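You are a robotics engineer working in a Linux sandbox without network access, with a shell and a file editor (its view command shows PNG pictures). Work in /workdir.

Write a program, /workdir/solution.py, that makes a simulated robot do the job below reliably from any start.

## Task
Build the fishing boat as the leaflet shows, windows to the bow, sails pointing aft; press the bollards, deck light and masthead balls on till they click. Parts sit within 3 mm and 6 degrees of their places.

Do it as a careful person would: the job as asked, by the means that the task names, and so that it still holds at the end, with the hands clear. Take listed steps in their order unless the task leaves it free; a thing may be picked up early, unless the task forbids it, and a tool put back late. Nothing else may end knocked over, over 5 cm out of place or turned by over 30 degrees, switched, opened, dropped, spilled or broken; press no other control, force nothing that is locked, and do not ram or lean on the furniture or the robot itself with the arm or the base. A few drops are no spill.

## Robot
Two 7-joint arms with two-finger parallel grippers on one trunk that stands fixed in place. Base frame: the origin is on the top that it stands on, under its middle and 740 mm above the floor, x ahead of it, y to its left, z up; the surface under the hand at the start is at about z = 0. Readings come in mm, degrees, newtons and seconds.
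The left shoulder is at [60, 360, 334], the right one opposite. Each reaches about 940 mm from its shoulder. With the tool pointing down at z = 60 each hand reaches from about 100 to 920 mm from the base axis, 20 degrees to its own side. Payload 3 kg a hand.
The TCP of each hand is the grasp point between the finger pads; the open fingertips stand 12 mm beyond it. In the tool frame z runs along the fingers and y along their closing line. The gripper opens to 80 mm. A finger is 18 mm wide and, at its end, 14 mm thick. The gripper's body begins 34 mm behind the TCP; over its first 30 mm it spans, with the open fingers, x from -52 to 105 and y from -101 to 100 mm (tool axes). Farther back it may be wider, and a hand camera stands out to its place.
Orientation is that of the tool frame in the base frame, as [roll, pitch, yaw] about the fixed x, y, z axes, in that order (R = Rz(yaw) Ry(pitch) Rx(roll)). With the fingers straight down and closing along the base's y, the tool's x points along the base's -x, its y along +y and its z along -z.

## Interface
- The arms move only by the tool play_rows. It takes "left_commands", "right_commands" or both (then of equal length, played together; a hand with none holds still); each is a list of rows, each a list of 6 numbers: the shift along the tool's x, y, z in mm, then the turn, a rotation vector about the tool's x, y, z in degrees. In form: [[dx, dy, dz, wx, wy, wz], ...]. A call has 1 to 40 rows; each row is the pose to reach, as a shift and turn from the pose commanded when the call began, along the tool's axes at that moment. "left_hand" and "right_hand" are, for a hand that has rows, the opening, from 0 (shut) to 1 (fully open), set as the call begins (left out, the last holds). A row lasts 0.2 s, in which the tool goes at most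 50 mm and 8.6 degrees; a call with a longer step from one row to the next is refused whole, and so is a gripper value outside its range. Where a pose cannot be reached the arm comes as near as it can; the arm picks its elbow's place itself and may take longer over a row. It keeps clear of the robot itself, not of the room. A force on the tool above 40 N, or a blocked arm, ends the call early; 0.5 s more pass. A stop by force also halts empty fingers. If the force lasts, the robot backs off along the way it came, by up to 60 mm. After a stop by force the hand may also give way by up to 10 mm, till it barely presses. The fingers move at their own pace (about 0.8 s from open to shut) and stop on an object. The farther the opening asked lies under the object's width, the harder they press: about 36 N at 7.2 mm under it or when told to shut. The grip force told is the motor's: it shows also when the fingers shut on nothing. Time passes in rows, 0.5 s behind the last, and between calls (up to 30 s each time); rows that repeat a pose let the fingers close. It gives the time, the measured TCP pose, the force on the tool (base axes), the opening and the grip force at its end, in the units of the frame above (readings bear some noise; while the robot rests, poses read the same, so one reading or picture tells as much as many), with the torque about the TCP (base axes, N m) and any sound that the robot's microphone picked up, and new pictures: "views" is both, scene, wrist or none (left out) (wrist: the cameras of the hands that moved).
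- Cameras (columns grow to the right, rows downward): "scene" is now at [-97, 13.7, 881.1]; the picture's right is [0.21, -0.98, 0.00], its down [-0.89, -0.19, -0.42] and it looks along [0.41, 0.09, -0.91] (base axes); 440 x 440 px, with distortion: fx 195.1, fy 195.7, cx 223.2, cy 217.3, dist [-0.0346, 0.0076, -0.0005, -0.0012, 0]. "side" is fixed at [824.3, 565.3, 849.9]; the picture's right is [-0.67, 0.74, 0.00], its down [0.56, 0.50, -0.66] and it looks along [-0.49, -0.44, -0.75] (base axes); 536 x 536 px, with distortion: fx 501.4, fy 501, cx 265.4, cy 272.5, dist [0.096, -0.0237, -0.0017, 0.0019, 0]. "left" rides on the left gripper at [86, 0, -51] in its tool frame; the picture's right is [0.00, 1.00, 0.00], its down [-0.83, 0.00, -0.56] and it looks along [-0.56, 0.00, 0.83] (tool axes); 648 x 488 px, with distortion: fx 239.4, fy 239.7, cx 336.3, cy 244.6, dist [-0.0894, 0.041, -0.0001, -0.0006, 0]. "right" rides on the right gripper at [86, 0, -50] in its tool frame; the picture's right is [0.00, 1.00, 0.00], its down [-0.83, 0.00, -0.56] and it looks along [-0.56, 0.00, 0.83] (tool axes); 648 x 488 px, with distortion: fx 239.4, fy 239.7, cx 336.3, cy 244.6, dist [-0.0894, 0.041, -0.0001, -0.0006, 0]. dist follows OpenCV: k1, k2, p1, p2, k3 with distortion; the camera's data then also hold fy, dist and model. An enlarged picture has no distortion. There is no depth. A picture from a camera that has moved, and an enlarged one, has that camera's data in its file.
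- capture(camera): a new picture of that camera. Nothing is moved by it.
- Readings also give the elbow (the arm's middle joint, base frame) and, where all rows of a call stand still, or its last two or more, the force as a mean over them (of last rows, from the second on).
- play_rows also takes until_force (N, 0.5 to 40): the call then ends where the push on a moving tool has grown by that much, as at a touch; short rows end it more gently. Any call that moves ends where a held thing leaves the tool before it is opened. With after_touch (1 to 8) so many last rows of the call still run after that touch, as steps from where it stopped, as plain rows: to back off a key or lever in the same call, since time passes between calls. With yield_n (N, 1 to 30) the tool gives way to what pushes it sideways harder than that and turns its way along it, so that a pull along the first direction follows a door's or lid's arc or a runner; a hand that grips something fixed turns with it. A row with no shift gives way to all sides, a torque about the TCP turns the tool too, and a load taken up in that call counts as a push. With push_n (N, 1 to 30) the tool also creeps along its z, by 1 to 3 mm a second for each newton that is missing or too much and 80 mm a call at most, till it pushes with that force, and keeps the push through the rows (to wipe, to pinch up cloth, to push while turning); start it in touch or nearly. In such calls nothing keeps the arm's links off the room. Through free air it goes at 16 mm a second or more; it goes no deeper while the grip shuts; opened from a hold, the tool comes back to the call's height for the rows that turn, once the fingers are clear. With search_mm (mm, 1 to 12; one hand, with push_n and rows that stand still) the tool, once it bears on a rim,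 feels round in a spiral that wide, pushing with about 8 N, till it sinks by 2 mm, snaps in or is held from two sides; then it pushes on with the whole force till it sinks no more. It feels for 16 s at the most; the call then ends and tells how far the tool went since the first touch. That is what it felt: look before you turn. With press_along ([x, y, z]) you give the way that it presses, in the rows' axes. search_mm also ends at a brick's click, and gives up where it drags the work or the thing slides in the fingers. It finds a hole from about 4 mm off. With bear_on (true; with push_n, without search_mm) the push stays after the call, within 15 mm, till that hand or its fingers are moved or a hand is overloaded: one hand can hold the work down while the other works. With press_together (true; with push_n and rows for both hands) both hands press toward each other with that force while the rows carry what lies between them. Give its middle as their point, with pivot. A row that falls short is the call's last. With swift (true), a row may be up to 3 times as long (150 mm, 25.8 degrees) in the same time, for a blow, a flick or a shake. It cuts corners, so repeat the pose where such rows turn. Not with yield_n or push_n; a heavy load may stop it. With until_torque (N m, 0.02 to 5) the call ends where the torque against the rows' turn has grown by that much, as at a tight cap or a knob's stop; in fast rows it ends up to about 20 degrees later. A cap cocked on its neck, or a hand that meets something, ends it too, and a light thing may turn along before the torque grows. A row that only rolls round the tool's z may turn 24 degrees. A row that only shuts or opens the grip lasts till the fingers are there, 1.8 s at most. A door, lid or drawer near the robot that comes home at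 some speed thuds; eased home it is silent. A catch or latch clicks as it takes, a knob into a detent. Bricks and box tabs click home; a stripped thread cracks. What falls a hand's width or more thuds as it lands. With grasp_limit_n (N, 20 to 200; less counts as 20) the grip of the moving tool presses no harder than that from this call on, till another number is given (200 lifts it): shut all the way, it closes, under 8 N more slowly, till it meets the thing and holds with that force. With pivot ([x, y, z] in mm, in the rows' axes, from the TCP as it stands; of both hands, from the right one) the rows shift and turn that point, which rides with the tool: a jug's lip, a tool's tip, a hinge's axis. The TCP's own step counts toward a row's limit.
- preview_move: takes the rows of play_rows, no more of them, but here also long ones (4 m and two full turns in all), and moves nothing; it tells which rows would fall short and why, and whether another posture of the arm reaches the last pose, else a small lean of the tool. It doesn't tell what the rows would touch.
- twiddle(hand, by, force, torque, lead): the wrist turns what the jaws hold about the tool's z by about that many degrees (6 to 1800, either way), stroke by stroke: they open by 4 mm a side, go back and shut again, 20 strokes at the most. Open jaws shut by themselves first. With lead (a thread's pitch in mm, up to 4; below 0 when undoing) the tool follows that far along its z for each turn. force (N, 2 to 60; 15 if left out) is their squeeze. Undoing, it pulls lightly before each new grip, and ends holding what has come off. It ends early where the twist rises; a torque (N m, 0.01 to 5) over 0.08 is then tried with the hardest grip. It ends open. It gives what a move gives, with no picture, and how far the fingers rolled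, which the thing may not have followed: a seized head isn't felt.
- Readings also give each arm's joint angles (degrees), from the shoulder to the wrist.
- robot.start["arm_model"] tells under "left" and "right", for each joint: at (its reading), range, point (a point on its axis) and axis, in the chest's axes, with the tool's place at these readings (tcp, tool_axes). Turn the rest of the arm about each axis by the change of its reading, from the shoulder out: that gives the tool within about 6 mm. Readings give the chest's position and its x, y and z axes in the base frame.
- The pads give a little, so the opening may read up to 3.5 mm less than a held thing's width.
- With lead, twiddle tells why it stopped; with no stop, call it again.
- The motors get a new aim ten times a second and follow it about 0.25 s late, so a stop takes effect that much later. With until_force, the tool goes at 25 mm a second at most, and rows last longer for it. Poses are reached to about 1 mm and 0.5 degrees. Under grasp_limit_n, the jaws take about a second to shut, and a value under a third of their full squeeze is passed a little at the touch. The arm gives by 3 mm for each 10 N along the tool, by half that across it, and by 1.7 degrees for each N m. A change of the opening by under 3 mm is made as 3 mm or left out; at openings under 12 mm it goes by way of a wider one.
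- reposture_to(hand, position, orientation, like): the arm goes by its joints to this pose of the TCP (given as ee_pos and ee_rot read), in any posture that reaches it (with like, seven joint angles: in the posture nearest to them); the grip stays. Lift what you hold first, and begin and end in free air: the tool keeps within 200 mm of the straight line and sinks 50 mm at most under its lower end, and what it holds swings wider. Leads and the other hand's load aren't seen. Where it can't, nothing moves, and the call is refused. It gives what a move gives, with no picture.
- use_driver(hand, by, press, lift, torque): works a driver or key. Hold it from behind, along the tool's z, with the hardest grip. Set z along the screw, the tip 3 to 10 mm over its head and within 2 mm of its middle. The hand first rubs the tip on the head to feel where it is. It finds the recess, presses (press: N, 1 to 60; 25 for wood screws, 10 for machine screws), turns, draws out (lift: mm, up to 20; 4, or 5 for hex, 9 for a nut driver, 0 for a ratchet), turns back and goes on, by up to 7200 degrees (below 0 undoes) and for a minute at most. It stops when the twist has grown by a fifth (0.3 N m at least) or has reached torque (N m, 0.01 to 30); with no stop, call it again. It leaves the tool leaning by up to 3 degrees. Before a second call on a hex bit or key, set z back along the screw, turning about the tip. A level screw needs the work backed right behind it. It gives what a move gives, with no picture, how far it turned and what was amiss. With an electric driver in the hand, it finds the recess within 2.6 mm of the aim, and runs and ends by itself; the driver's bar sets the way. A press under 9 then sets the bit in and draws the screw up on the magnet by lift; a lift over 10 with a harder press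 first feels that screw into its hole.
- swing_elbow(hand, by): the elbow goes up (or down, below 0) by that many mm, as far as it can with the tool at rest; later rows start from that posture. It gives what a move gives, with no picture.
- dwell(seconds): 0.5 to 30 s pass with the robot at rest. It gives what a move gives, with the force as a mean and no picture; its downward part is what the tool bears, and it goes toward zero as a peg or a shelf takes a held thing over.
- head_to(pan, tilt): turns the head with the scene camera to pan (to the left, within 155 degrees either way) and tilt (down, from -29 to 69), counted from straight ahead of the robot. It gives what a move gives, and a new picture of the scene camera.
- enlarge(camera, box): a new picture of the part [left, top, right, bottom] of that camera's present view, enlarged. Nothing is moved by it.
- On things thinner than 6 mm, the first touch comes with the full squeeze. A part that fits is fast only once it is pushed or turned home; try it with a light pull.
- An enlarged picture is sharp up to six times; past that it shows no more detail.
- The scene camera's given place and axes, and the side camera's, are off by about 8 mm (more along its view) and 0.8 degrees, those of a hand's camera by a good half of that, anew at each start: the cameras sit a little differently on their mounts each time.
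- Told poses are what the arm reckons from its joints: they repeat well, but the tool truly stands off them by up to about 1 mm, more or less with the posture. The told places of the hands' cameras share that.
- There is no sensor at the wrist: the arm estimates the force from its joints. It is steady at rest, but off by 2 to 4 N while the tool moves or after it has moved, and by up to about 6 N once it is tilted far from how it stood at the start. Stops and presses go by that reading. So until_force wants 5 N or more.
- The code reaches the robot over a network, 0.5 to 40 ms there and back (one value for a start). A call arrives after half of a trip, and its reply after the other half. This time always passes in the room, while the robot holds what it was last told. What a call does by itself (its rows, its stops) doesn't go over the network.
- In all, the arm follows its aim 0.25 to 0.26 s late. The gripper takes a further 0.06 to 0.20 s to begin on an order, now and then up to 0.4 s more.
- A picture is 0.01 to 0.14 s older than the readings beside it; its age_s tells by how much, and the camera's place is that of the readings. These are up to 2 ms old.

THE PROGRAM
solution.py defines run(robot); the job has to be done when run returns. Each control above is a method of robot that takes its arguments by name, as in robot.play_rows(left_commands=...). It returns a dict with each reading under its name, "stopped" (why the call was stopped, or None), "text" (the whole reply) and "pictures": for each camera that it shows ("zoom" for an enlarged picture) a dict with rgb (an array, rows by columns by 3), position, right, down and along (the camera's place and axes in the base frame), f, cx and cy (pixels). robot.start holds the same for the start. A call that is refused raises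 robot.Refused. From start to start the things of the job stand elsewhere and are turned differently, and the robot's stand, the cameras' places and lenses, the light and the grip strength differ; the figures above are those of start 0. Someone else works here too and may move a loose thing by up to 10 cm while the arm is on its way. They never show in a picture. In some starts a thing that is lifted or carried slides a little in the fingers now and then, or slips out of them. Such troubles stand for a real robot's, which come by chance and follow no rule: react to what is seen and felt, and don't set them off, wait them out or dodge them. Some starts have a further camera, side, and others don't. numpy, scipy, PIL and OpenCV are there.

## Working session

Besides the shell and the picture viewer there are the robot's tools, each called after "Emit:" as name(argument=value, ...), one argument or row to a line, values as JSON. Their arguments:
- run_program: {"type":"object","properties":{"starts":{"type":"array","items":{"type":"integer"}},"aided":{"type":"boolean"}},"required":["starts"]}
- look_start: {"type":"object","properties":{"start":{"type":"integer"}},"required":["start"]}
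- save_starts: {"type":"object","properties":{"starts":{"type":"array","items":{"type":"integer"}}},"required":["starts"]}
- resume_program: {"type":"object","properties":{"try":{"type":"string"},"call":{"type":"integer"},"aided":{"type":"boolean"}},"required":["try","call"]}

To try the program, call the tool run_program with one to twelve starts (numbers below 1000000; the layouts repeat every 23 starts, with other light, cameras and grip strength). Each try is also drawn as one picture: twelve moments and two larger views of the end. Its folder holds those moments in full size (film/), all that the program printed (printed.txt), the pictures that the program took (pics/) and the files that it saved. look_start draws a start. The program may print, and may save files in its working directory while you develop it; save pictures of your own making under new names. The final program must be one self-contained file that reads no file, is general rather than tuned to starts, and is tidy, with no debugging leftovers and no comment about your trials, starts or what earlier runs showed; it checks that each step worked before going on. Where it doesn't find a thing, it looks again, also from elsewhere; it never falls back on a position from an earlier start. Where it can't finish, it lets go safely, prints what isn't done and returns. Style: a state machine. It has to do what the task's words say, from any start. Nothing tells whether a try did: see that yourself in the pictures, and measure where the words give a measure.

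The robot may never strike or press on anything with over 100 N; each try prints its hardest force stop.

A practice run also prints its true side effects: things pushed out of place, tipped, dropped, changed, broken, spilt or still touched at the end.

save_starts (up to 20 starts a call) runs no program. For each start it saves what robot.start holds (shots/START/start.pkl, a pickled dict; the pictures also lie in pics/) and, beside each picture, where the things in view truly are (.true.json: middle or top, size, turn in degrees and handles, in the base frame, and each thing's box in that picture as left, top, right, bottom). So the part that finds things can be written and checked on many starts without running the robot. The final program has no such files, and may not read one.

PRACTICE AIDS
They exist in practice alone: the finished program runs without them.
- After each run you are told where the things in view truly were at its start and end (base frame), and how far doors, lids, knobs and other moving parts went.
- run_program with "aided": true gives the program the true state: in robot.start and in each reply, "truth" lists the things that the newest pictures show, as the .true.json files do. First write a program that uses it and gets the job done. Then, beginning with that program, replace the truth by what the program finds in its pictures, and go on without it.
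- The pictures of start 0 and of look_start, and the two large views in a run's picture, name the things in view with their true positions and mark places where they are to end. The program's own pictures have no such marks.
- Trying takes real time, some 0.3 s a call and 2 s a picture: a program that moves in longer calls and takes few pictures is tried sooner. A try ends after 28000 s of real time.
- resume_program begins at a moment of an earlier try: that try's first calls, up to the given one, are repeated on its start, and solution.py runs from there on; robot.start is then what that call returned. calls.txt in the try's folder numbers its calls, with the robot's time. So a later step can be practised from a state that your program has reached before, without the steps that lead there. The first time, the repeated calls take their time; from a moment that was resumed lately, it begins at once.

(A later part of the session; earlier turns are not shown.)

```bash
cd /workdir && sed -n 1,560p src/i_scout.py
```

```text
# ---------------------------------------------------------------- finding things

ON_TABLE = (3, 3, 0, 0, 0, 4)       # how freely a fit may move a thing that rests on the table
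SPOT_HEIGHT = 12.0                  # how high over its floor the middle of an unknown part is taken to be
RAKE = 1.4                          # about how many degrees a mast leans aft under its sail


@dataclass
class Sighting:
    """A pose found in a picture, with how well the colours (cover) and the edges (share) agree."""

    kind: Kind
    pose: np.ndarray
    cover: float
    share: float

    @property
    def score(self):
        return self.cover + self.share

    @property
    def credible(self):
        return self.cover > 0.4 and self.share > 0.3 and self.score > 0.95


def settle(view, kind, matches, tries=3):
    """Fits the edges for the best few colour matches that differ in their turn; the best Sighting."""
    sightings, taken = [], []
    for cover, pose in matches:
        if cover < max(0.25, matches[0][0] - 0.2) or len(taken) == tries:
            break
        if all(np.linalg.norm(spin_of(inverse(other) @ pose)) > 25 for other in taken):
            taken.append(pose)
            upright_round = not kind.period and lean_of(pose) % 180 < 1
            spread = np.multiply(ON_TABLE, [1, 1, 1, 1, 1, not upright_round])
            pose, share = refine([view], kind.shape, pose, spread, about=kind.shape.middle)
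            sightings.append(Sighting(kind, pose, cover, share))
    return max(sightings, key=lambda sighting: sighting.score, default=Sighting(kind, matches[0][1], 0.0, 0.0))


def ringed(view, sighting):
    """How much of what the picture shows close round a sighting is bare table."""
    shape, middle = sighting.kind.shape, carry(sighting.pose, sighting.kind.shape.middle)
    rim = view.ground(view.project(carry(sighting.pose, shape.corners)), middle[2]) - middle
    ways = circle(1, 0, count=48)
    ring = middle + ways * ((rim @ ways.T).max(0)[:, None] + 3)
    ring = ring[view.shows(ring, view.screens, 3)]
    return (view.sample(view.mask("table"), ring).sum() + 1) / (len(ring) + 2)


def coverage(views, kind, pose):
    """How much of what the pictures would show of a part in that pose has its colours."""
    points, coloured = carry(pose, kind.shape.surface(2.5)), []
    for view in views:
        coloured += list(view.sample(view.mask(*kind.colours), points[view.shows(points, view.screens, 0.5)]))
    return sum(coloured) / (len(coloured) + 5)


def facing(views, kind, pose):
    """Above 0 where the pictures show a part's tokens as in that pose, below 0 where they show it end for end."""
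    vote, ways = 0.0, ((pose, 1), (kind.flipped(pose), -1))
    for view, (middle, normal), (placed, way) in itertools.product(views, kind.tokens, ways):
        points = carry(placed, middle + np.cross(normal, grid(*[(-1.3, 1.3)] * 3)))
        frontal = max(unit(view.eye - points[0]) @ placed[:3, :3] @ normal - 0.15, 0)
        walled = view.sample(view.mask(kind.colours[0]), points)
        vote += way * frontal * np.mean(view.shows(points, view.screens, 1) * (1 - 2 * walled))
    return vote


def leaning(view, kind, pose):
    """How a mast or a sail, which stands about at that pose, leans in its play."""
    turns = grid(span(2, 1), span(2, 1), span(4 * kind.swivels, 2))
    shifts = grid(span(2.5, 0.5), span(2.5, 0.5), [0.0])
    away = np.hypot(np.linalg.norm(turns * [1, 1, 0.4], axis=1)[:, None], np.linalg.norm(shifts, axis=1))
    poses = [pose @ frame(rotation=spin(turn)) for turn in turns]
    return search(view, kind.shape, poses, shifts, 1 / (1 + 0.03 * away))


def examine(view, kind, point, reach, rests, floor=0.0):
    """The best Sighting of a part that lies on that floor in one of the rests, its middle seen about at the point."""
    best, pixel = None, view.project(point)
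    for rest, period in rests:
        at = [*view.ground(pixel, floor + carry(rest, kind.shape.middle)[2])[:2], floor]
        poses = [frame(at, yaw) @ rest for yaw in np.arange(0, period or 1, 6 if kind.shape.radius < 55 else 3)]
        sighting = settle(view, kind, sweep(view, kind.shape, kind.colours, poses, reach), 4)
        if best is None or sighting.score > best.score + 0.12:
            best = sighting
        if best.score > 1.7:
            break
    return best


class Scout:
    """Keeps the world up to date from the cameras' pictures."""

    def __init__(self, robot, world):
        self.robot, self.world = robot, world
        self.axes = np.arange(-100.0, 900, 10), np.arange(-850.0, 850, 10)
        self.cells = grid(*self.axes, [0.0])
        self.seen = np.zeros(len(self.cells), bool)     # cells of the table that a camera has had in free view
        self.bare = np.zeros(len(self.cells), bool)     # those that showed the table's own colour
        self.searched = np.zeros(len(self.cells), bool)     # those that a hand's camera has seen from near by
        self.strangers = []                             # spots that were looked at closely and are no part
        self.tumbled = set()                            # the kinds of parts that may lie any way up
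        self.lost = set()                               # the steps whose parts have gone missing
        self.head_correction = np.eye(4)

    def balanced(self, view, green=TABLE_GREEN):
        """Balances a wide picture by the table in it."""
        some = self.cells[::7][self.world.on_table(self.cells[::7], 80)]
        some = some[view.shows(some, self.world.screens(), 10)]
        return view.balance(np.median(view.sample(view.rgb, some), 0) if len(some) > 25 else green)

    def head_view(self, picture):
        view = View(picture, self.head_correction)
        view.robot = [self.world.beads(arm) for arm in self.world.arms]
        return self.balanced(view)

    def head_zoom(self):
        """The table as the head sees it, enlarged."""
        whole = View(self.robot.start["pictures"]["scene"])
        (near, right), (far, left) = self.world.table
        pixels = whole.project(grid([near + 100, far], [right - 40, left + 40], [0.0]))
        size = whole.size * min(1, np.max(np.ptp(pixels, axis=0) / whole.size))
        corner = np.clip((pixels.min(0) + pixels.max(0) - size) / 2, 0, whole.size - size)
        box = np.r_[corner, corner + size].round().astype(int).tolist()
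        return self.head_view(self.robot.enlarge(camera="scene", box=box)["pictures"]["zoom"])

    def measure_table(self, view, reach):
        """Moves the table's far, left and right edges to where its colour ends, if that shows in the picture."""
        table, screens = self.world.table, self.world.screens()
        for corner, axis in ((1, 0), (1, 1), (0, 1)):
            across = table[corner, axis] + (2 * corner - 1) * span(reach, 2)
            along = np.arange(table[0, 1 - axis] + 100, table[1, 1 - axis] - 30, 15)
            points = grid(along, across, [0.0])[:, [1 - axis, axis, 2]].reshape(len(along), -1, 3)
            green = view.sample(view.mask("table"), points) & view.frames(points, 3)
            green = ndimage.binary_opening(green, np.ones((1, 10)))
            last = len(across) - 1 - green[:, ::-1].argmax(1)
            lines = np.flatnonzero(last < len(across) - 5)
            lines = lines[view.shows(points[lines, last[lines] + 4], screens, 6)]
            ends = across[last[lines]]
            alike = np.abs(ends[:, None] - ends) < 7
            if len(ends) and alike.sum(1).max() >= 7:
                table[corner, axis] = np.median(ends[alike[alike.sum(1).argmax()]])

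    def find_furniture(self, view):
        """Finds the hull, the leaflet and the rack anywhere on the table; tells whether all three were there."""
        world = self.world
        middle = np.r_[world.table.mean(0), 0]
        for thing, yaws in ((world.hull, span(177, 6)), (world.leaflet, span(40, 4)), (world.rack, span(177, 6))):
            known = [other for other in (world.hull, world.leaflet) if other.pose is not None and other is not thing]
            view.screens = [(other.shape, other.pose) for other in known + world.fixtures]
            at, allowed = middle, None if thing is world.leaflet else world.on_table
            for reach in (500, 40):
                poses = [frame(at, yaw) for yaw in yaws]
                matches = sweep(view, thing.shape, thing.kind.colours, poses, reach, allowed)
                at = matches[0][1][:3, 3]
            cover, pose = matches[0]
            pose = search(view, thing.shape, [pose @ frame(yaw=yaw) for yaw in span(5, 1)],
                          grid(span(16, 2), span(16, 2), [0.0]))
            sighting = settle(view, thing.kind, [(cover, pose), *matches])
            if not sighting.credible:
                return False
            thing.put(sighting.pose)
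            thing.evidence = 0.0
        world.rack.put(max((world.rack.pose @ frame(yaw=yaw) for yaw in (0, 180)), key=self.rack_likeness(view)))
        return True

    def rack_likeness(self, view):
        """A measure of how well the rack, with what it holds, agrees with the picture in a given pose."""
        riders = self.world.riders(self.world.rack)

        def likeness(pose):
            on_rack = [np.eye(4), *(rider.local for rider in riders[1:])]
            return fit([(view, rider.shape) for rider in riders],
                       lambda x: [inverse(view.pose) @ pose @ nudge(x) @ local for local in on_rack],
                       (3, 3, 1e-3, 1e-3, 1e-3, 2), (3, 2))[1]

        return likeness

    def realign(self, view, hull):
        """Takes the hull's pose as a hand's camera has measured it, and corrects the head's findings by that."""
        error = (hull[:3, 3] - self.world.hull.pose[:3, 3]) * [1, 1, 0]
        view.pose = shifted(view.pose, error)
        self.head_correction = inverse(view.told) @ view.pose
        self.world.hull.put(hull)
        self.world.table += error[:2]
        for thing in (self.world.rack, self.world.leaflet):
            thing.put(shifted(thing.pose, error))

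    def track(self, view, thing):
        """Measures one of the large things anew. None: too little of it is in view; else whether it was there."""
        things, shape = self.world.laden(thing)
        view.screens = self.world.screens(things)
        points = carry(thing.pose, Sight(view, shape, inverse(view.pose) @ thing.pose).points)
        if len(points) < 100 or np.linalg.eigvalsh(np.cov(points[:, :2].T))[0] < 18 ** 2:
            return None
        before = refine([view], shape, thing.pose, (0.5, 0.5, 0, 0, 0, 0.2), (2, 2))[1]
        shifts = grid(span(14, 2), span(14, 2), [0.0])
        pose = search(view, shape, [thing.pose @ frame(yaw=yaw) for yaw in span(2, 1)], shifts, nearness(shifts, 0.01))
        pose, share = refine([view], shape, pose, ON_TABLE, (4, 3, 2))
        evidence = share * len(points)
        seen = view.project(carry(pose @ inverse(thing.pose), points)) - view.project(points)
        moved = share > max(0.45, before + 0.1) and (before < 0.4 or np.abs(seen).max(1).mean() > 2.5)
        if moved and (evidence > 0.8 * thing.evidence or (share > 0.65 and evidence > 250)):
            thing.put(pose)
            thing.evidence = evidence
        thing.evidence = max(thing.evidence, before * len(points))
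        return max(share, before) > 0.3

    def note_bare(self, view):
        """Notes which cells the picture shows bare; returns those that it shows from well above."""
        rays = self.cells - view.eye
        shown = np.flatnonzero(np.linalg.norm(rays[:, :2], axis=1) < -1.2 * rays[:, 2])
        shown = shown[view.shows(self.cells[shown], self.world.screens(self.world.clutter), 6)]
        self.seen[shown] = True
        self.bare[shown] |= view.sample(view.mask("table"), self.cells[shown])
        return shown

    def next_target(self, hints):
        """The point of the table that is most worth a look, or None once all of it has been searched.

        hints: (point, how far round it a missing part may well be).
        """
        world = self.world
        left = np.flatnonzero(~self.searched & world.on_table(self.cells, 20) & (self.cells[:, 0] > 0))
        laden = [*world.riders(world.hull), *world.riders(world.rack)] if self.missing() else []
        left = left[~screened(4000 * UP, self.cells[left], world.screens(laden), 8)]
        if not len(left):
            return None
        worth = np.zeros(len(self.cells))
        for point, reach in hints:
            away = np.linalg.norm(self.cells[left] - point * [1, 1, 0], axis=1)
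            worth[left] += reach ** -2 / (1 + (away / reach) ** 4)
        worth *= np.where(self.bare, 1, 5)
        worth = ndimage.gaussian_filter(worth.reshape(len(self.axes[0]), -1), 7).ravel()
        target = self.cells[left[worth[left].argmax()]]
        self.searched |= np.linalg.norm(self.cells - target, axis=1) < 45
        return target

    def start_over(self):
        """Forgets where it has looked."""
        self.searched[:] = False
        self.strangers = []

    def map_clutter(self):
        """Takes what covers the table and is nothing known for an obstacle, and trusts the rest to be free."""
        world = self.world
        covered = np.flatnonzero(self.seen & ~self.bare & world.on_table(self.cells, 15))
        covered = covered[~screened(4000 * UP, self.cells[covered], world.screens(world.clutter), 22)]
        image = np.isin(np.arange(len(self.cells)), covered).reshape(len(self.axes[0]), -1)
        labels, count = ndimage.label(ndimage.binary_opening(image, np.ones((3, 3))))
        world.clutter = []
        for label in range(1, count + 1):
            points = (self.cells[labels.ravel() == label, None, :2] + grid([-8, 8], [-8, 8])).reshape(-1, 2)
            outline = cv2.convexHull(points.astype(np.float32))[:, 0]
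            world.clutter.append(fixture([prism(outline, 0, min(110.0, 1.5 * np.ptp(points, axis=0).max()))]))
        world.unknown = 0.0

    def loose(self, hand=None):
        """The parts that are not on the rack, on the boat or in that hand."""
        return [part for part in self.world.parts.values()
                if part.parent is None and (hand is None or part is not hand.load)]

    def missing(self):
        """The steps whose parts have been lost and not found again."""
        return [step for step in STEPS if step in self.lost and self.world.parts[step].pose is None]

    def forget_moved(self, view, hand):
        """Forgets the place of a loose part where the picture shows the bare table instead."""
        for part in self.loose(hand):
            if part.pose is not None and np.linalg.norm(part.pose[:3, 3] - view.eye) < 450:
                points = carry(part.pose, (part.shape.corners + part.shape.middle) / 2)
                shown = view.shows(points, self.world.screens([part]), 3)
                if shown.mean() > 0.7 and view.sample(view.mask("table"), points[shown]).mean() > 0.8:
                    part.local = None

    def patches(self, view, foreign, floor, counts):
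< truncated lines 280-315 >
...ANDS)]

    def faced(self, views, part, pose):
        """The pose, turned end for end if the part's tokens say so; in doubt, the way that it was known to stand."""
        kind, ends = part.kind, 2 * (part.kind.flip == UPENDED)
        if not kind.flip or (ends and kind not in self.tumbled):
            return pose
        known = 0 if part.pose is None else 0.1 * round(pose[:3, ends] @ part.pose[:3, ends])
        return kind.flipped(pose) if facing(views, kind, pose) + known < 0 else pose

    def identify(self, hand, point, radius):
        """Looks closely at a spot, and notes the part that lies there; tells whether there was one."""
        view, floor = hand.look(point, 1.1 * radius + 12), round(point[2] - SPOT_HEIGHT)
        view.screens = self.world.screens([*self.loose(hand), *self.world.clutter])
        around = point + grid(span(radius + 2, 1), span(radius + 2, 1), [0.0])
        around = around[view.shows(around, self.world.screens(self.world.clutter))]
        kinds = [step.kind for step in self.missing()] if floor else [part.kind for part in self.loose(hand)]
        sightings = [examine(view, kind, point, 6 + max(0.4 * kind.shape.radius, radius - 0.7 * kind.shape.radius),
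                             self.rests(kind), floor)
                     for kind in dict.fromkeys(kinds) if view.sample(view.mask(kind.colours[0]), around).sum() > 25]
        best = max(sightings, key=lambda sighting: sighting.score, default=None)
        if best is None or not best.credible or (best.share < 0.45 if floor else ringed(view, best) < 0.6):
            return False
        if best.kind is MAST and best.share < 0.6:      # one long edge will match almost anything
            return False

        def doubt(part):
            """It is the part known to lie there, else a missing one, else the nearest, which has been moved."""
            return 12 if part.pose is None else gap(part.pose, best.pose)

        part = min((part for part in self.loose(hand) if part.kind is best.kind), key=doubt)
        if doubt(part) < 140:
            part.put(self.faced([view], part, best.pose))
        return doubt(part) < 140

    def look_at_pegs(self, hand, wide):
        """Looks whether a lost part has dropped on to its peg on the rack or on the boat."""
        world = self.world
        for step in self.missing():
            part, homes = world.parts[step], [(world.hull.pose @ frame(step.seat), world.hull)]
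            for home, parent in homes + ([(world.rack.pose @ frame(step.racked), world.rack)] if step.racked else []):
                top = carry(home, [part.shape.high * UP])
                if part.pose is None and np.linalg.norm(top - wide.eye) < 450 and wide.shows(top, margin=15)[0]:
                    part.put(home, parent)
                    sighting = self.measure_fitted([self.close_view(hand, part, 30)], step, home)
                    if sighting.cover < 0.25 or sighting.share < 0.5:
                        part.local = part.parent = None

    def wide(self, hand):
        view = self.balanced(hand.look(), hand.green)
        hand.green = view.green
        return view

    def scan(self, hand, view=None):
        """Takes in what a hand's camera shows; tells whether the hull and the rack still stand where they stood."""
        world = self.world
        view = view or self.wide(hand)
        steady = [self.track(view, thing) for thing in (world.hull, world.rack, world.leaflet)]
        if False in steady[:2]:
            return False
        self.measure_table(view, 40)
        self.forget_moved(view, hand)
        self.look_at_pegs(hand, view)
        tried = list(self.strangers)
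        spots = self.spots(view)
        while spots:
            point, radius = spots.pop(0)
            if all(np.linalg.norm(point - other) + abs(radius - size) > 8 + size / 4 for other, size in tried):
                tried.append((point, radius))
                if not self.identify(hand, point, radius):
                    self.strangers.append((point, radius))
                elif radius > 20:
                    spots = self.spots(view)
        shown = self.note_bare(view)
        self.searched[shown] |= self.bare[shown]
        return True

    def close_view(self, hand, part, margin=8.0):
        """An enlarged picture of a part, with everything else as screens."""
        view = hand.look(carry(part.pose, part.shape.corners), margin)
        view.screens = self.world.screens([part, *self.world.clutter])
        return view

    def find_again(self, hand, part):
        """Measures a part from close by; returns the view, or None, forgetting its place, if it isn't there."""
        view = self.close_view(hand, part, 16)
        if part.parent is None:
            lowest = carry(part.pose, part.shape.corners)[:, 2].min()
            rests = sorted(self.rests(part.kind), key=lambda rest: rest[0][2, :3] @ part.pose[2, :3] < 0.7)
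            sighting = examine(view, part.kind, carry(part.pose, part.shape.middle), 12, rests,
                               min((0.0, RACK_TOP, DECK), key=lambda floor: abs(floor - lowest)))
            pose, found = self.faced([view], part, sighting.pose), sighting.credible
        else:
            yaws = span(24 if part.kind.period else 0, 3)
            pose = search(view, part.shape, [part.pose @ frame(yaw=yaw) for yaw in yaws],
                          grid(span(4, 0.5), span(4, 0.5), [0.0]), 1 / (1 + 0.01 * np.sqrt(np.abs(yaws))[:, None]))
            pose, share = refine([view], part.shape, pose, (1, 1, 0.3, 1, 1, 3 if part.kind.period else 0))
            found = share > 0.35
        if not found:
            part.local = part.parent = None
            return None
        part.put(pose, part.parent)
        return view

    @staticmethod
    def triangulate(views, part, pose):
        """A part's pose, height included, from views at several distances; None if the last shows it gone."""
        turn = 3 if part.kind.period or lean_of(pose) > 45 else 0
        lean = 0.05 if part.parent is None else 1.0
        pose, _ = refine(views, part.shape, pose, (1.5, 1.5, 1, lean, lean, turn), (8, 5, 3, 2, 2), part.shape.middle)
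        hidden = len(Sight(views[-1], part.shape, inverse(views[-1].pose) @ pose).points) < 30
        share = refine(views[-1:], part.shape, pose, (0.7, 0.7, 0.7, 0, 0, 0), (8, 4, 2))[1]
        return pose if hidden or share > 0.25 else None

    def measure_grip(self, hand, pressed=False):
        """Looks at the held part, since it may have sagged or swung between the pads, or been pressed up.

        A small part that has slid towards the camera looks much as if it had sagged, which is far likelier.
        """
        view, part = self.close_view(hand, hand.load), hand.load
        shape, before = part.shape, part.pose
        pads = view.tool @ PAD_MIDDLE
        level = unit(np.cross(pads[:3, 1], UP))
        pads[:3, :3] = np.c_[level, pads[:3, 1], np.cross(level, pads[:3, 1])]
        size, lever = min(shape.radius / 40, 1) ** 2, max(0.4, shape.radius / 45)
        swings, twists = span(20 * size, 1 / lever), span(15 * part.kind.swivels, 1.5)
        slides = grid(span(8 * size, 0.5), [0], span(5, 0.5) + (4.5 if pressed else -3))
        turns = np.r_[lever * swings / size, 0.3 * twists]
        odds = 1 / (1 + 0.04 * np.hypot(np.hypot(slides[:, 0] / size, 0.5 * slides[:, 2]), turns[:, None]))
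        poses = [*(pads @ frame(rotation=spin([0, swing, 0])) @ inverse(pads) @ before for swing in swings),
                 *(before @ frame(yaw=twist) for twist in twists)]
        spread = (0.4 * size, 0.5, 0.4, 0.5 * size, size, 2 if part.kind.swivels else 0.5 if part.kind.period else 0.01)
        fits, moved = [], search(view, shape, poses, slides @ pads[:3, :3].T, odds)
        for pose, widths in (before, (4, 3, 2)), (moved, (6, 4, 3, 2)):
            x, share = fit([(view, shape)], lambda y: [inverse(view.pose) @ pads @ nudge(y) @ inverse(pads) @ pose],
                           spread, widths)
            fits.append((pads @ nudge(x) @ inverse(pads) @ pose, share))
        pose, share = fits[1] if fits[1][1] > max(fits[0][1] + 0.08, 0.4) else fits[0]
        hand.grip = inverse(pose) @ view.tool
        hand.stand(view.tool)

    def measure_seat(self, hand, step, wide):
        """The pose in which the held part will sit, from the hull or from the part that is to carry it."""
        world = self.world
        view = hand.look(carry(world.hull.pose, np.add(step.seat, step.slide * UP)), 0.6 * step.kind.shape.radius + 20)
        things, boat = world.laden(world.hull)
        wide.screens = view.screens = world.screens(things)
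        hull, _ = refine([wide], boat, world.hull.pose, (2, 2, 1, 0.1, 0.1, 1), (3, 2, 2), step.seat)
        shifts = grid(span(5, 0.5), span(5, 0.5), [0.0])
        hull = search(view, boat, [hull], shifts, nearness(shifts, 0.05))
        view.screens = world.screens([world.hull])
        world.hull.put(refine([view], HULL.shape, hull, (0.3, 0.3, 0, 0, 0, 0), (4, 3, 2))[0])
        if step.on:
            carrier = world.parts[step.on]
            carrier.local = frame(step.on.seat, yaw_of(carrier.local))
            if step.kind is BALL:
                self.measure_lean(view, step.on)
            wide.screens = view.screens = world.screens([carrier])
            spread = (0.5, 0.5, 0.3, 0.1, 0.1, 2) if carrier.kind.period else (0.2, 0.2, 0.1, 0.7, 0.7, 0)
            carrier.put(refine([wide, view], carrier.shape, carrier.pose, spread, (10, 7, 5, 3, 2, 2))[0], world.hull)
        return world.seat(step)

    def measure_lean(self, view, mast):
        """Finds how far its sail's weight has pulled a mast aft, in the play of the socket."""
        world, rigging = self.world, next(step for step in STEPS if step.on is mast and step.racked)
        bottom, canvas = rigging.seat[2] - mast.seat[2], world.parts[rigging]
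        shape = rigged_mast_shape(bottom, bottom + canvas.shape.high[2])
        view.screens = world.screens([world.parts[mast], canvas])
        leans = grid(span(2.25, 0.75), span(2.25, 0.75), [0.0])
        poses = [world.hull.pose @ frame(mast.seat, rotation=spin(lean - [0, RAKE, 0])) for lean in leans]
        pose = search(view, shape, poses, grid(span(0.8, 0.4), span(0.8, 0.4), [0.0]), nearness(leans, 0.04)[:, None])
        pose, _ = refine([view], shape, pose, (0.3, 0.3, 0.1, 0.5, 0.5, 0), (5, 3, 2))
        world.parts[mast].put(pose, world.hull)
        canvas.put(pose @ frame(bottom * UP, yaw_of(canvas.local)), world.hull)

    def measure_fitted(self, views, step, seat):
        """Fits a part to the pictures: in that seat, unless it clearly stands proud, turned or tipped."""
        part, kind, shape = self.world.parts[step], step.kind, step.kind.shape
        seat = aligned(kind, seat, part.pose)
        yaws, heights = span(180 if kind.period == 360 else 0, 3), np.arange(0, min(step.slide, 25) + 2, 0.5)
        odds = 1 / (1 + np.hypot(0.01 * heights, np.minimum(0.004 * np.abs(yaws), 0.05)[:, None]))
        turned = [seat @ frame(yaw=yaw) @ frame(rotation=spin([0, -RAKE * kind.swivels, 0])) for yaw in yaws]
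        poses = [search(views[-1], shape, turned, np.zeros((1, 3)), odds[:, :1]) if kind.swivels else seat,
                 search(views[-1], shape, turned, np.outer(heights, UP), odds)]
        if step.racked:
            poses = [leaning(views[-1], kind, pose) for pose in poses]
        for axis in () if kind.pegged else circle(1, 0, count=4):
            tipped = [frame(rotation=spin(axis * lean)) for lean in range(7, 21, 2)]
            tipped = [seat @ shifted(pose, -carry(pose, shape.corners)[:, 2].min() * UP) for pose in tipped]
            poses.append(search(views[-1], shape, tipped, np.outer(span(4, 0.5), seat[:3, :3] @ np.cross(axis, UP))))
        sightings = []
        for pose in [part.pose] * (len(views) - 1) + poses:
            pose, _ = refine(views, shape, pose, (0.4, 0.4, 0.5, 0.4, 0.4, 2 if kind.period else 0))
            shares = [refine([view], shape, pose, (0.4, 0.4, 0.2, 0, 0, 0), (4, 2))[1] for view in views]
            shown = [len(Sight(view, shape, inverse(view.pose) @ pose).points) + 1e-3 for view in views]
            sightings.append(Sighting(kind, pose, coverage(views, kind, pose), np.average(shares, weights=shown)))
        best = sightings[np.argmax([sighting.score + 0.15 * (k < len(views)) for k, sighting in enumerate(sightings)])]
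        part.put(self.faced(views, part, best.pose), part.parent)
        return best


def calibrate(hand, hull, hull_views, finger_views):
    """Finds how the hand's camera truly sits, from pictures of the hull and of the open fingers.

    Returns the hull's pose, or None if the pictures don't agree.
    """
    seen = []
    for view in hull_views:
        pose = search(view, HULL.shape, [hull @ frame(yaw=yaw) for yaw in span(3, 1)],
                      grid(span(36, 2), span(36, 2), span(12, 6)))
        seen.append(inverse(view.pose) @ refine([view], HULL.shape, pose, (5, 5, 5, 1, 1, 2))[0])
    start = hull_views[0].pose @ seen[0]
    start = frame(start[:3, 3] * [1, 1, 0], yaw_of(start))
    hull_pairs = [(view, HULL.shape) for view in hull_views]
    finger_pairs = [(view, FINGER) for view in finger_views for _ in range(2)]

    def hulls(x):
        return [inverse(view.told @ nudge(x)) @ start @ nudge(x[6:]) for view in hull_views]

    def fingers(x):
        return [inverse(hand.mount @ nudge(x)) @ frame(x[12:15]) @ pose
                for pose in finger_poses(80 + x[15])] * len(finger_views)

    def misses(x, tips=()):
        corners = HULL.shape.corners[::25]
        return np.concatenate([x / spread,
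                               *((carry(a, corners) - carry(b, corners)).ravel() for a, b in zip(hulls(x), seen)),
                               *(300 * (unit(finger[:3, 3]) - unit(tip)) for finger, tip in zip(fingers(x), tips))])

    spread = np.array([6, 6, 6, 1, 1, 1, 10, 10, 0.7, 0.1, 0.1, 3, 0.35, 0.35, 0.35, 0.4])
    x = least_squares(misses, np.zeros(len(spread)), loss="soft_l1").x
    tips = []
    for (view, _), finger in zip(finger_pairs, fingers(x)):
        view.robot = []
        shifts = grid(span(10, 0.4), span(10, 0.4), [0.0]) @ view.pose[:3, :3].T
        tips.append(carry(inverse(view.pose), search(view, FINGER, [view.pose @ finger], shifts)[:3, 3]))
    x = least_squares(misses, x, loss="soft_l1", args=(tips,)).x
    x, _ = fit(hull_pairs + finger_pairs, lambda y: hulls(y) + fingers(y), spread, (6, 5, 4, 3, 2, 2), x)
    checks = [*zip(hull_pairs, hulls(x)), *zip(finger_pairs, fingers(x))]
    shares = [fit([pair], lambda _, pose=pose: [pose], [1.0], (2,))[1] for pair, pose in checks]
    if min(min(shares[:len(hull_pairs)]), np.median(shares[len(hull_pairs):])) < 0.4:
        return None
    hand.correction, hand.mount = nudge(x), frame(-x[12:15]) @ hand.mount
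    pose = start @ nudge(x[6:])
    return frame(pose[:3, 3] * [1, 1, 0], yaw_of(pose))
```

```bash
cd /workdir && sed -n 278,318p src/i_scout.py; cat > dev/n1.py <<'EOF'
exec(open('/workdir/dev/ev.py').read())
ims=[]
for c in (745,782,791):
    try: e=at('34_73',c)
    except StopIteration: print('no',c); continue
    b,h,v=stage(e)
    step=STEPS[-1]; W=b.world
    home=W.hull.pose@frame(step.seat)
    t=[x for x in truth_at('34_73',c) if 'ball' in x['name'] or 'mast' in x['name']]
    print(c,[(x['name'],x.get('middle'),x.get('top')) for x in t], home[:3,3], W.seat(step)[:3,3])
    ims.append(crop(v,BALL.shape,[home,W.seat(step)],400,str(c),grow=1.5))
sheet(ims,3)
EOF
python3 dev/n1.py
```

```text
    def patches(self, view, foreign, floor, counts):
        """A halved picture's patches of a part's size, of the floor's points that count: (point, radius)."""
        where = np.argwhere(foreign)
        points = view.ground(2.0 * where[:, ::-1], floor + SPOT_HEIGHT * bool(floor))
        rays = points - view.eye
        asked = np.linalg.norm(rays[:, :2], axis=1) < -1.6 * rays[:, 2]
        asked[asked] = counts(points[asked])
        asked[asked] = view.shows(points[asked], self.world.screens(), 3.5)
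        foreign[tuple(where.T)] = asked
        labels, count = ndimage.label(ndimage.binary_dilation(foreign))
        found = []
        for label in range(1, count + 1):
            pixels = 2.0 * np.argwhere(foreign & (labels == label))[:, ::-1]
            points = view.ground(pixels, floor + SPOT_HEIGHT)
            point = (points.min(0) + points.max(0)) / 2
            pixel = 2 * (point - view.eye) @ view.pose[:3, 2] / view.focal[0]
            breadth = pixel + 4 * np.sqrt(abs(np.linalg.eigvalsh(np.cov(points[:, :2].T, bias=True))[0]))
            radius = np.linalg.norm(points - point, axis=1).max()
            if len(points) * pixel ** 2 > 45 and breadth > 7 and radius < 95 and view.within(pixels, 6).all():
                found.append((point, radius))
        return sorted(found, key=lambda spot: -spot[1])

    def spots(self, view):
        """What may be a part: on the table, anything unknown; on the boat and the rack, a lost part's colour."""
        world = self.world
        found = self.patches(view, ~view.mask("table")[::2, ::2], 0.0, lambda points: world.on_table(points, 8))
        for step, (thing, floor) in itertools.product(self.missing(), ((world.hull, DECK), (world.rack, RACK_TOP))):
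            coloured = ndimage.binary_opening(view.mask(step.kind.colours[0]), np.ones((4, 4)))[::2, ::2]
            found += self.patches(view, coloured, floor, lambda points, under=thing: screened(
                4000 * UP, points - (SPOT_HEIGHT + 4) * UP, [(under.shape, under.pose)], -2))
        return found

    def rests(self, kind):
        """The ways in which a loose part of that kind may lie."""
        if kind in self.tumbled or STANDS not in kind.ways:
            return kind.rests
        return kind.rests[:1 + kind.ways.index(STANDS)]

    def faced(self, views, part, pose):
        """The pose, turned end for end if the part's tokens say so; in doubt, the way that it was known to stand."""
```

View /workdir/v/a.png

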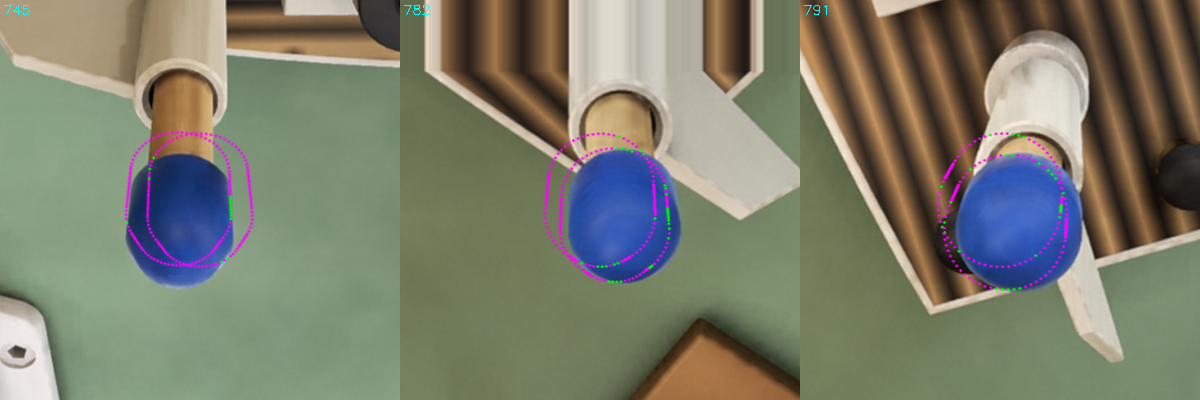

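```bash
cd /workdir && cat > dev/n2.py <<'EOF'
import re,glob,collections,sys
tot=collections.Counter(); st=collections.defaultdict(list)
for f in sorted(glob.glob('/workdir/runs/0[23][0-9]_start*/log.txt')):
    if int(f.split('/')[-2][:3])<int(sys.argv[1]): continue
    state=None; last={}
    for l in open(f):
        m=re.match(r'\s*\[(\d+)\] == (\w+) (.*) t=',l)
        if m: state=m[2]; part=m[3]; continue
        m=re.match(r'\s*\[(\d+)\]\s+(\w) rows(\d+) \[(.*?)\] (.*?)-> \[(.*?)\] F \[(.*?)\](.*)',l)
        if not m: continue
        u=re.search(r'until_force=(\d+)',m[5])
        if u:
            key=(state,int(u[1])); tot[key]+=1
            s=re.search(r'stopped in row (\d+)',m[8])
            if s: st[key].append((f.split('/')[-2][1:].replace('start',''),int(m[1]),part[:10],f'{s[1]}/{m[3]}',m[7]))
for k in sorted(tot):
    print(k,tot[k],len(st[k]))
    if k[0] not in('set_on','press'):
        for x in st[k][-6:]: print('     ',x)
EOF
python3 dev/n2.py 28
```

```text
('aim', 14) 1213 0
('carry', 15) 3 0
('give_up', 8) 1 1
      ('30_10', 300, 'cabin roof', '8/8', '0.7, 0.5, 1.9')
('make_room', 10) 4 0
('make_room', 20) 4 0
('press', 7) 226 98
('push_home', 7) 26 1
      ('34_73', 749, 'aft masthe', '6/15', '-1.6, -0.6, -1.4')
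('set_aside', 6) 98 31
      ('34_15', 246, 'deckhouse', '6/6', '0.3, 1.5, 0.6')
      ('34_15', 671, 'fore masth', '6/6', '-0.5, 2.0, -3.0')
      ('34_63', 404, 'green side', '6/6', '-0.1, -1.2, -0.4')
      ('34_64', 671, 'aft masthe', '6/6', '-2.1, -0.9, 0.1')
      ('34_73', 434, 'deck light', '6/6', '-1.1, 0.2, 3.9')
      ('34_74', 210, 'teal fish ', '6/6', '1.0, 0.2, 2.3')
('set_aside', 8) 98 0
('set_on', 7) 1415 205
('sight', 10) 222 0
('take', 10) 1931 4
      ('29_8', 486, 'red side l', '7/7', '1.5, 0.5, -0.4')
      ('30_14', 629, 'fore mast', '7/16', '-0.5, 0.2, -0.3')
      ('31_56', 288, 'cabin roof', '10/16', '2.9, 4.3, -0.7')
      ('31_64', 623, 'white sail', '4/7', '3.0, -0.8, 2.1')
('take', 14) 177 3
      ('31_63', 602, 'orange sai', '2/7', '-1.6, -0.9, -1.3')
      ('31_63', 844, 'orange sai', '1/6', '-1.6, -3.3, -1.6')
      ('31_63', 934, 'white sail', '2/7', '-2.4, 0.0, -1.8')
```

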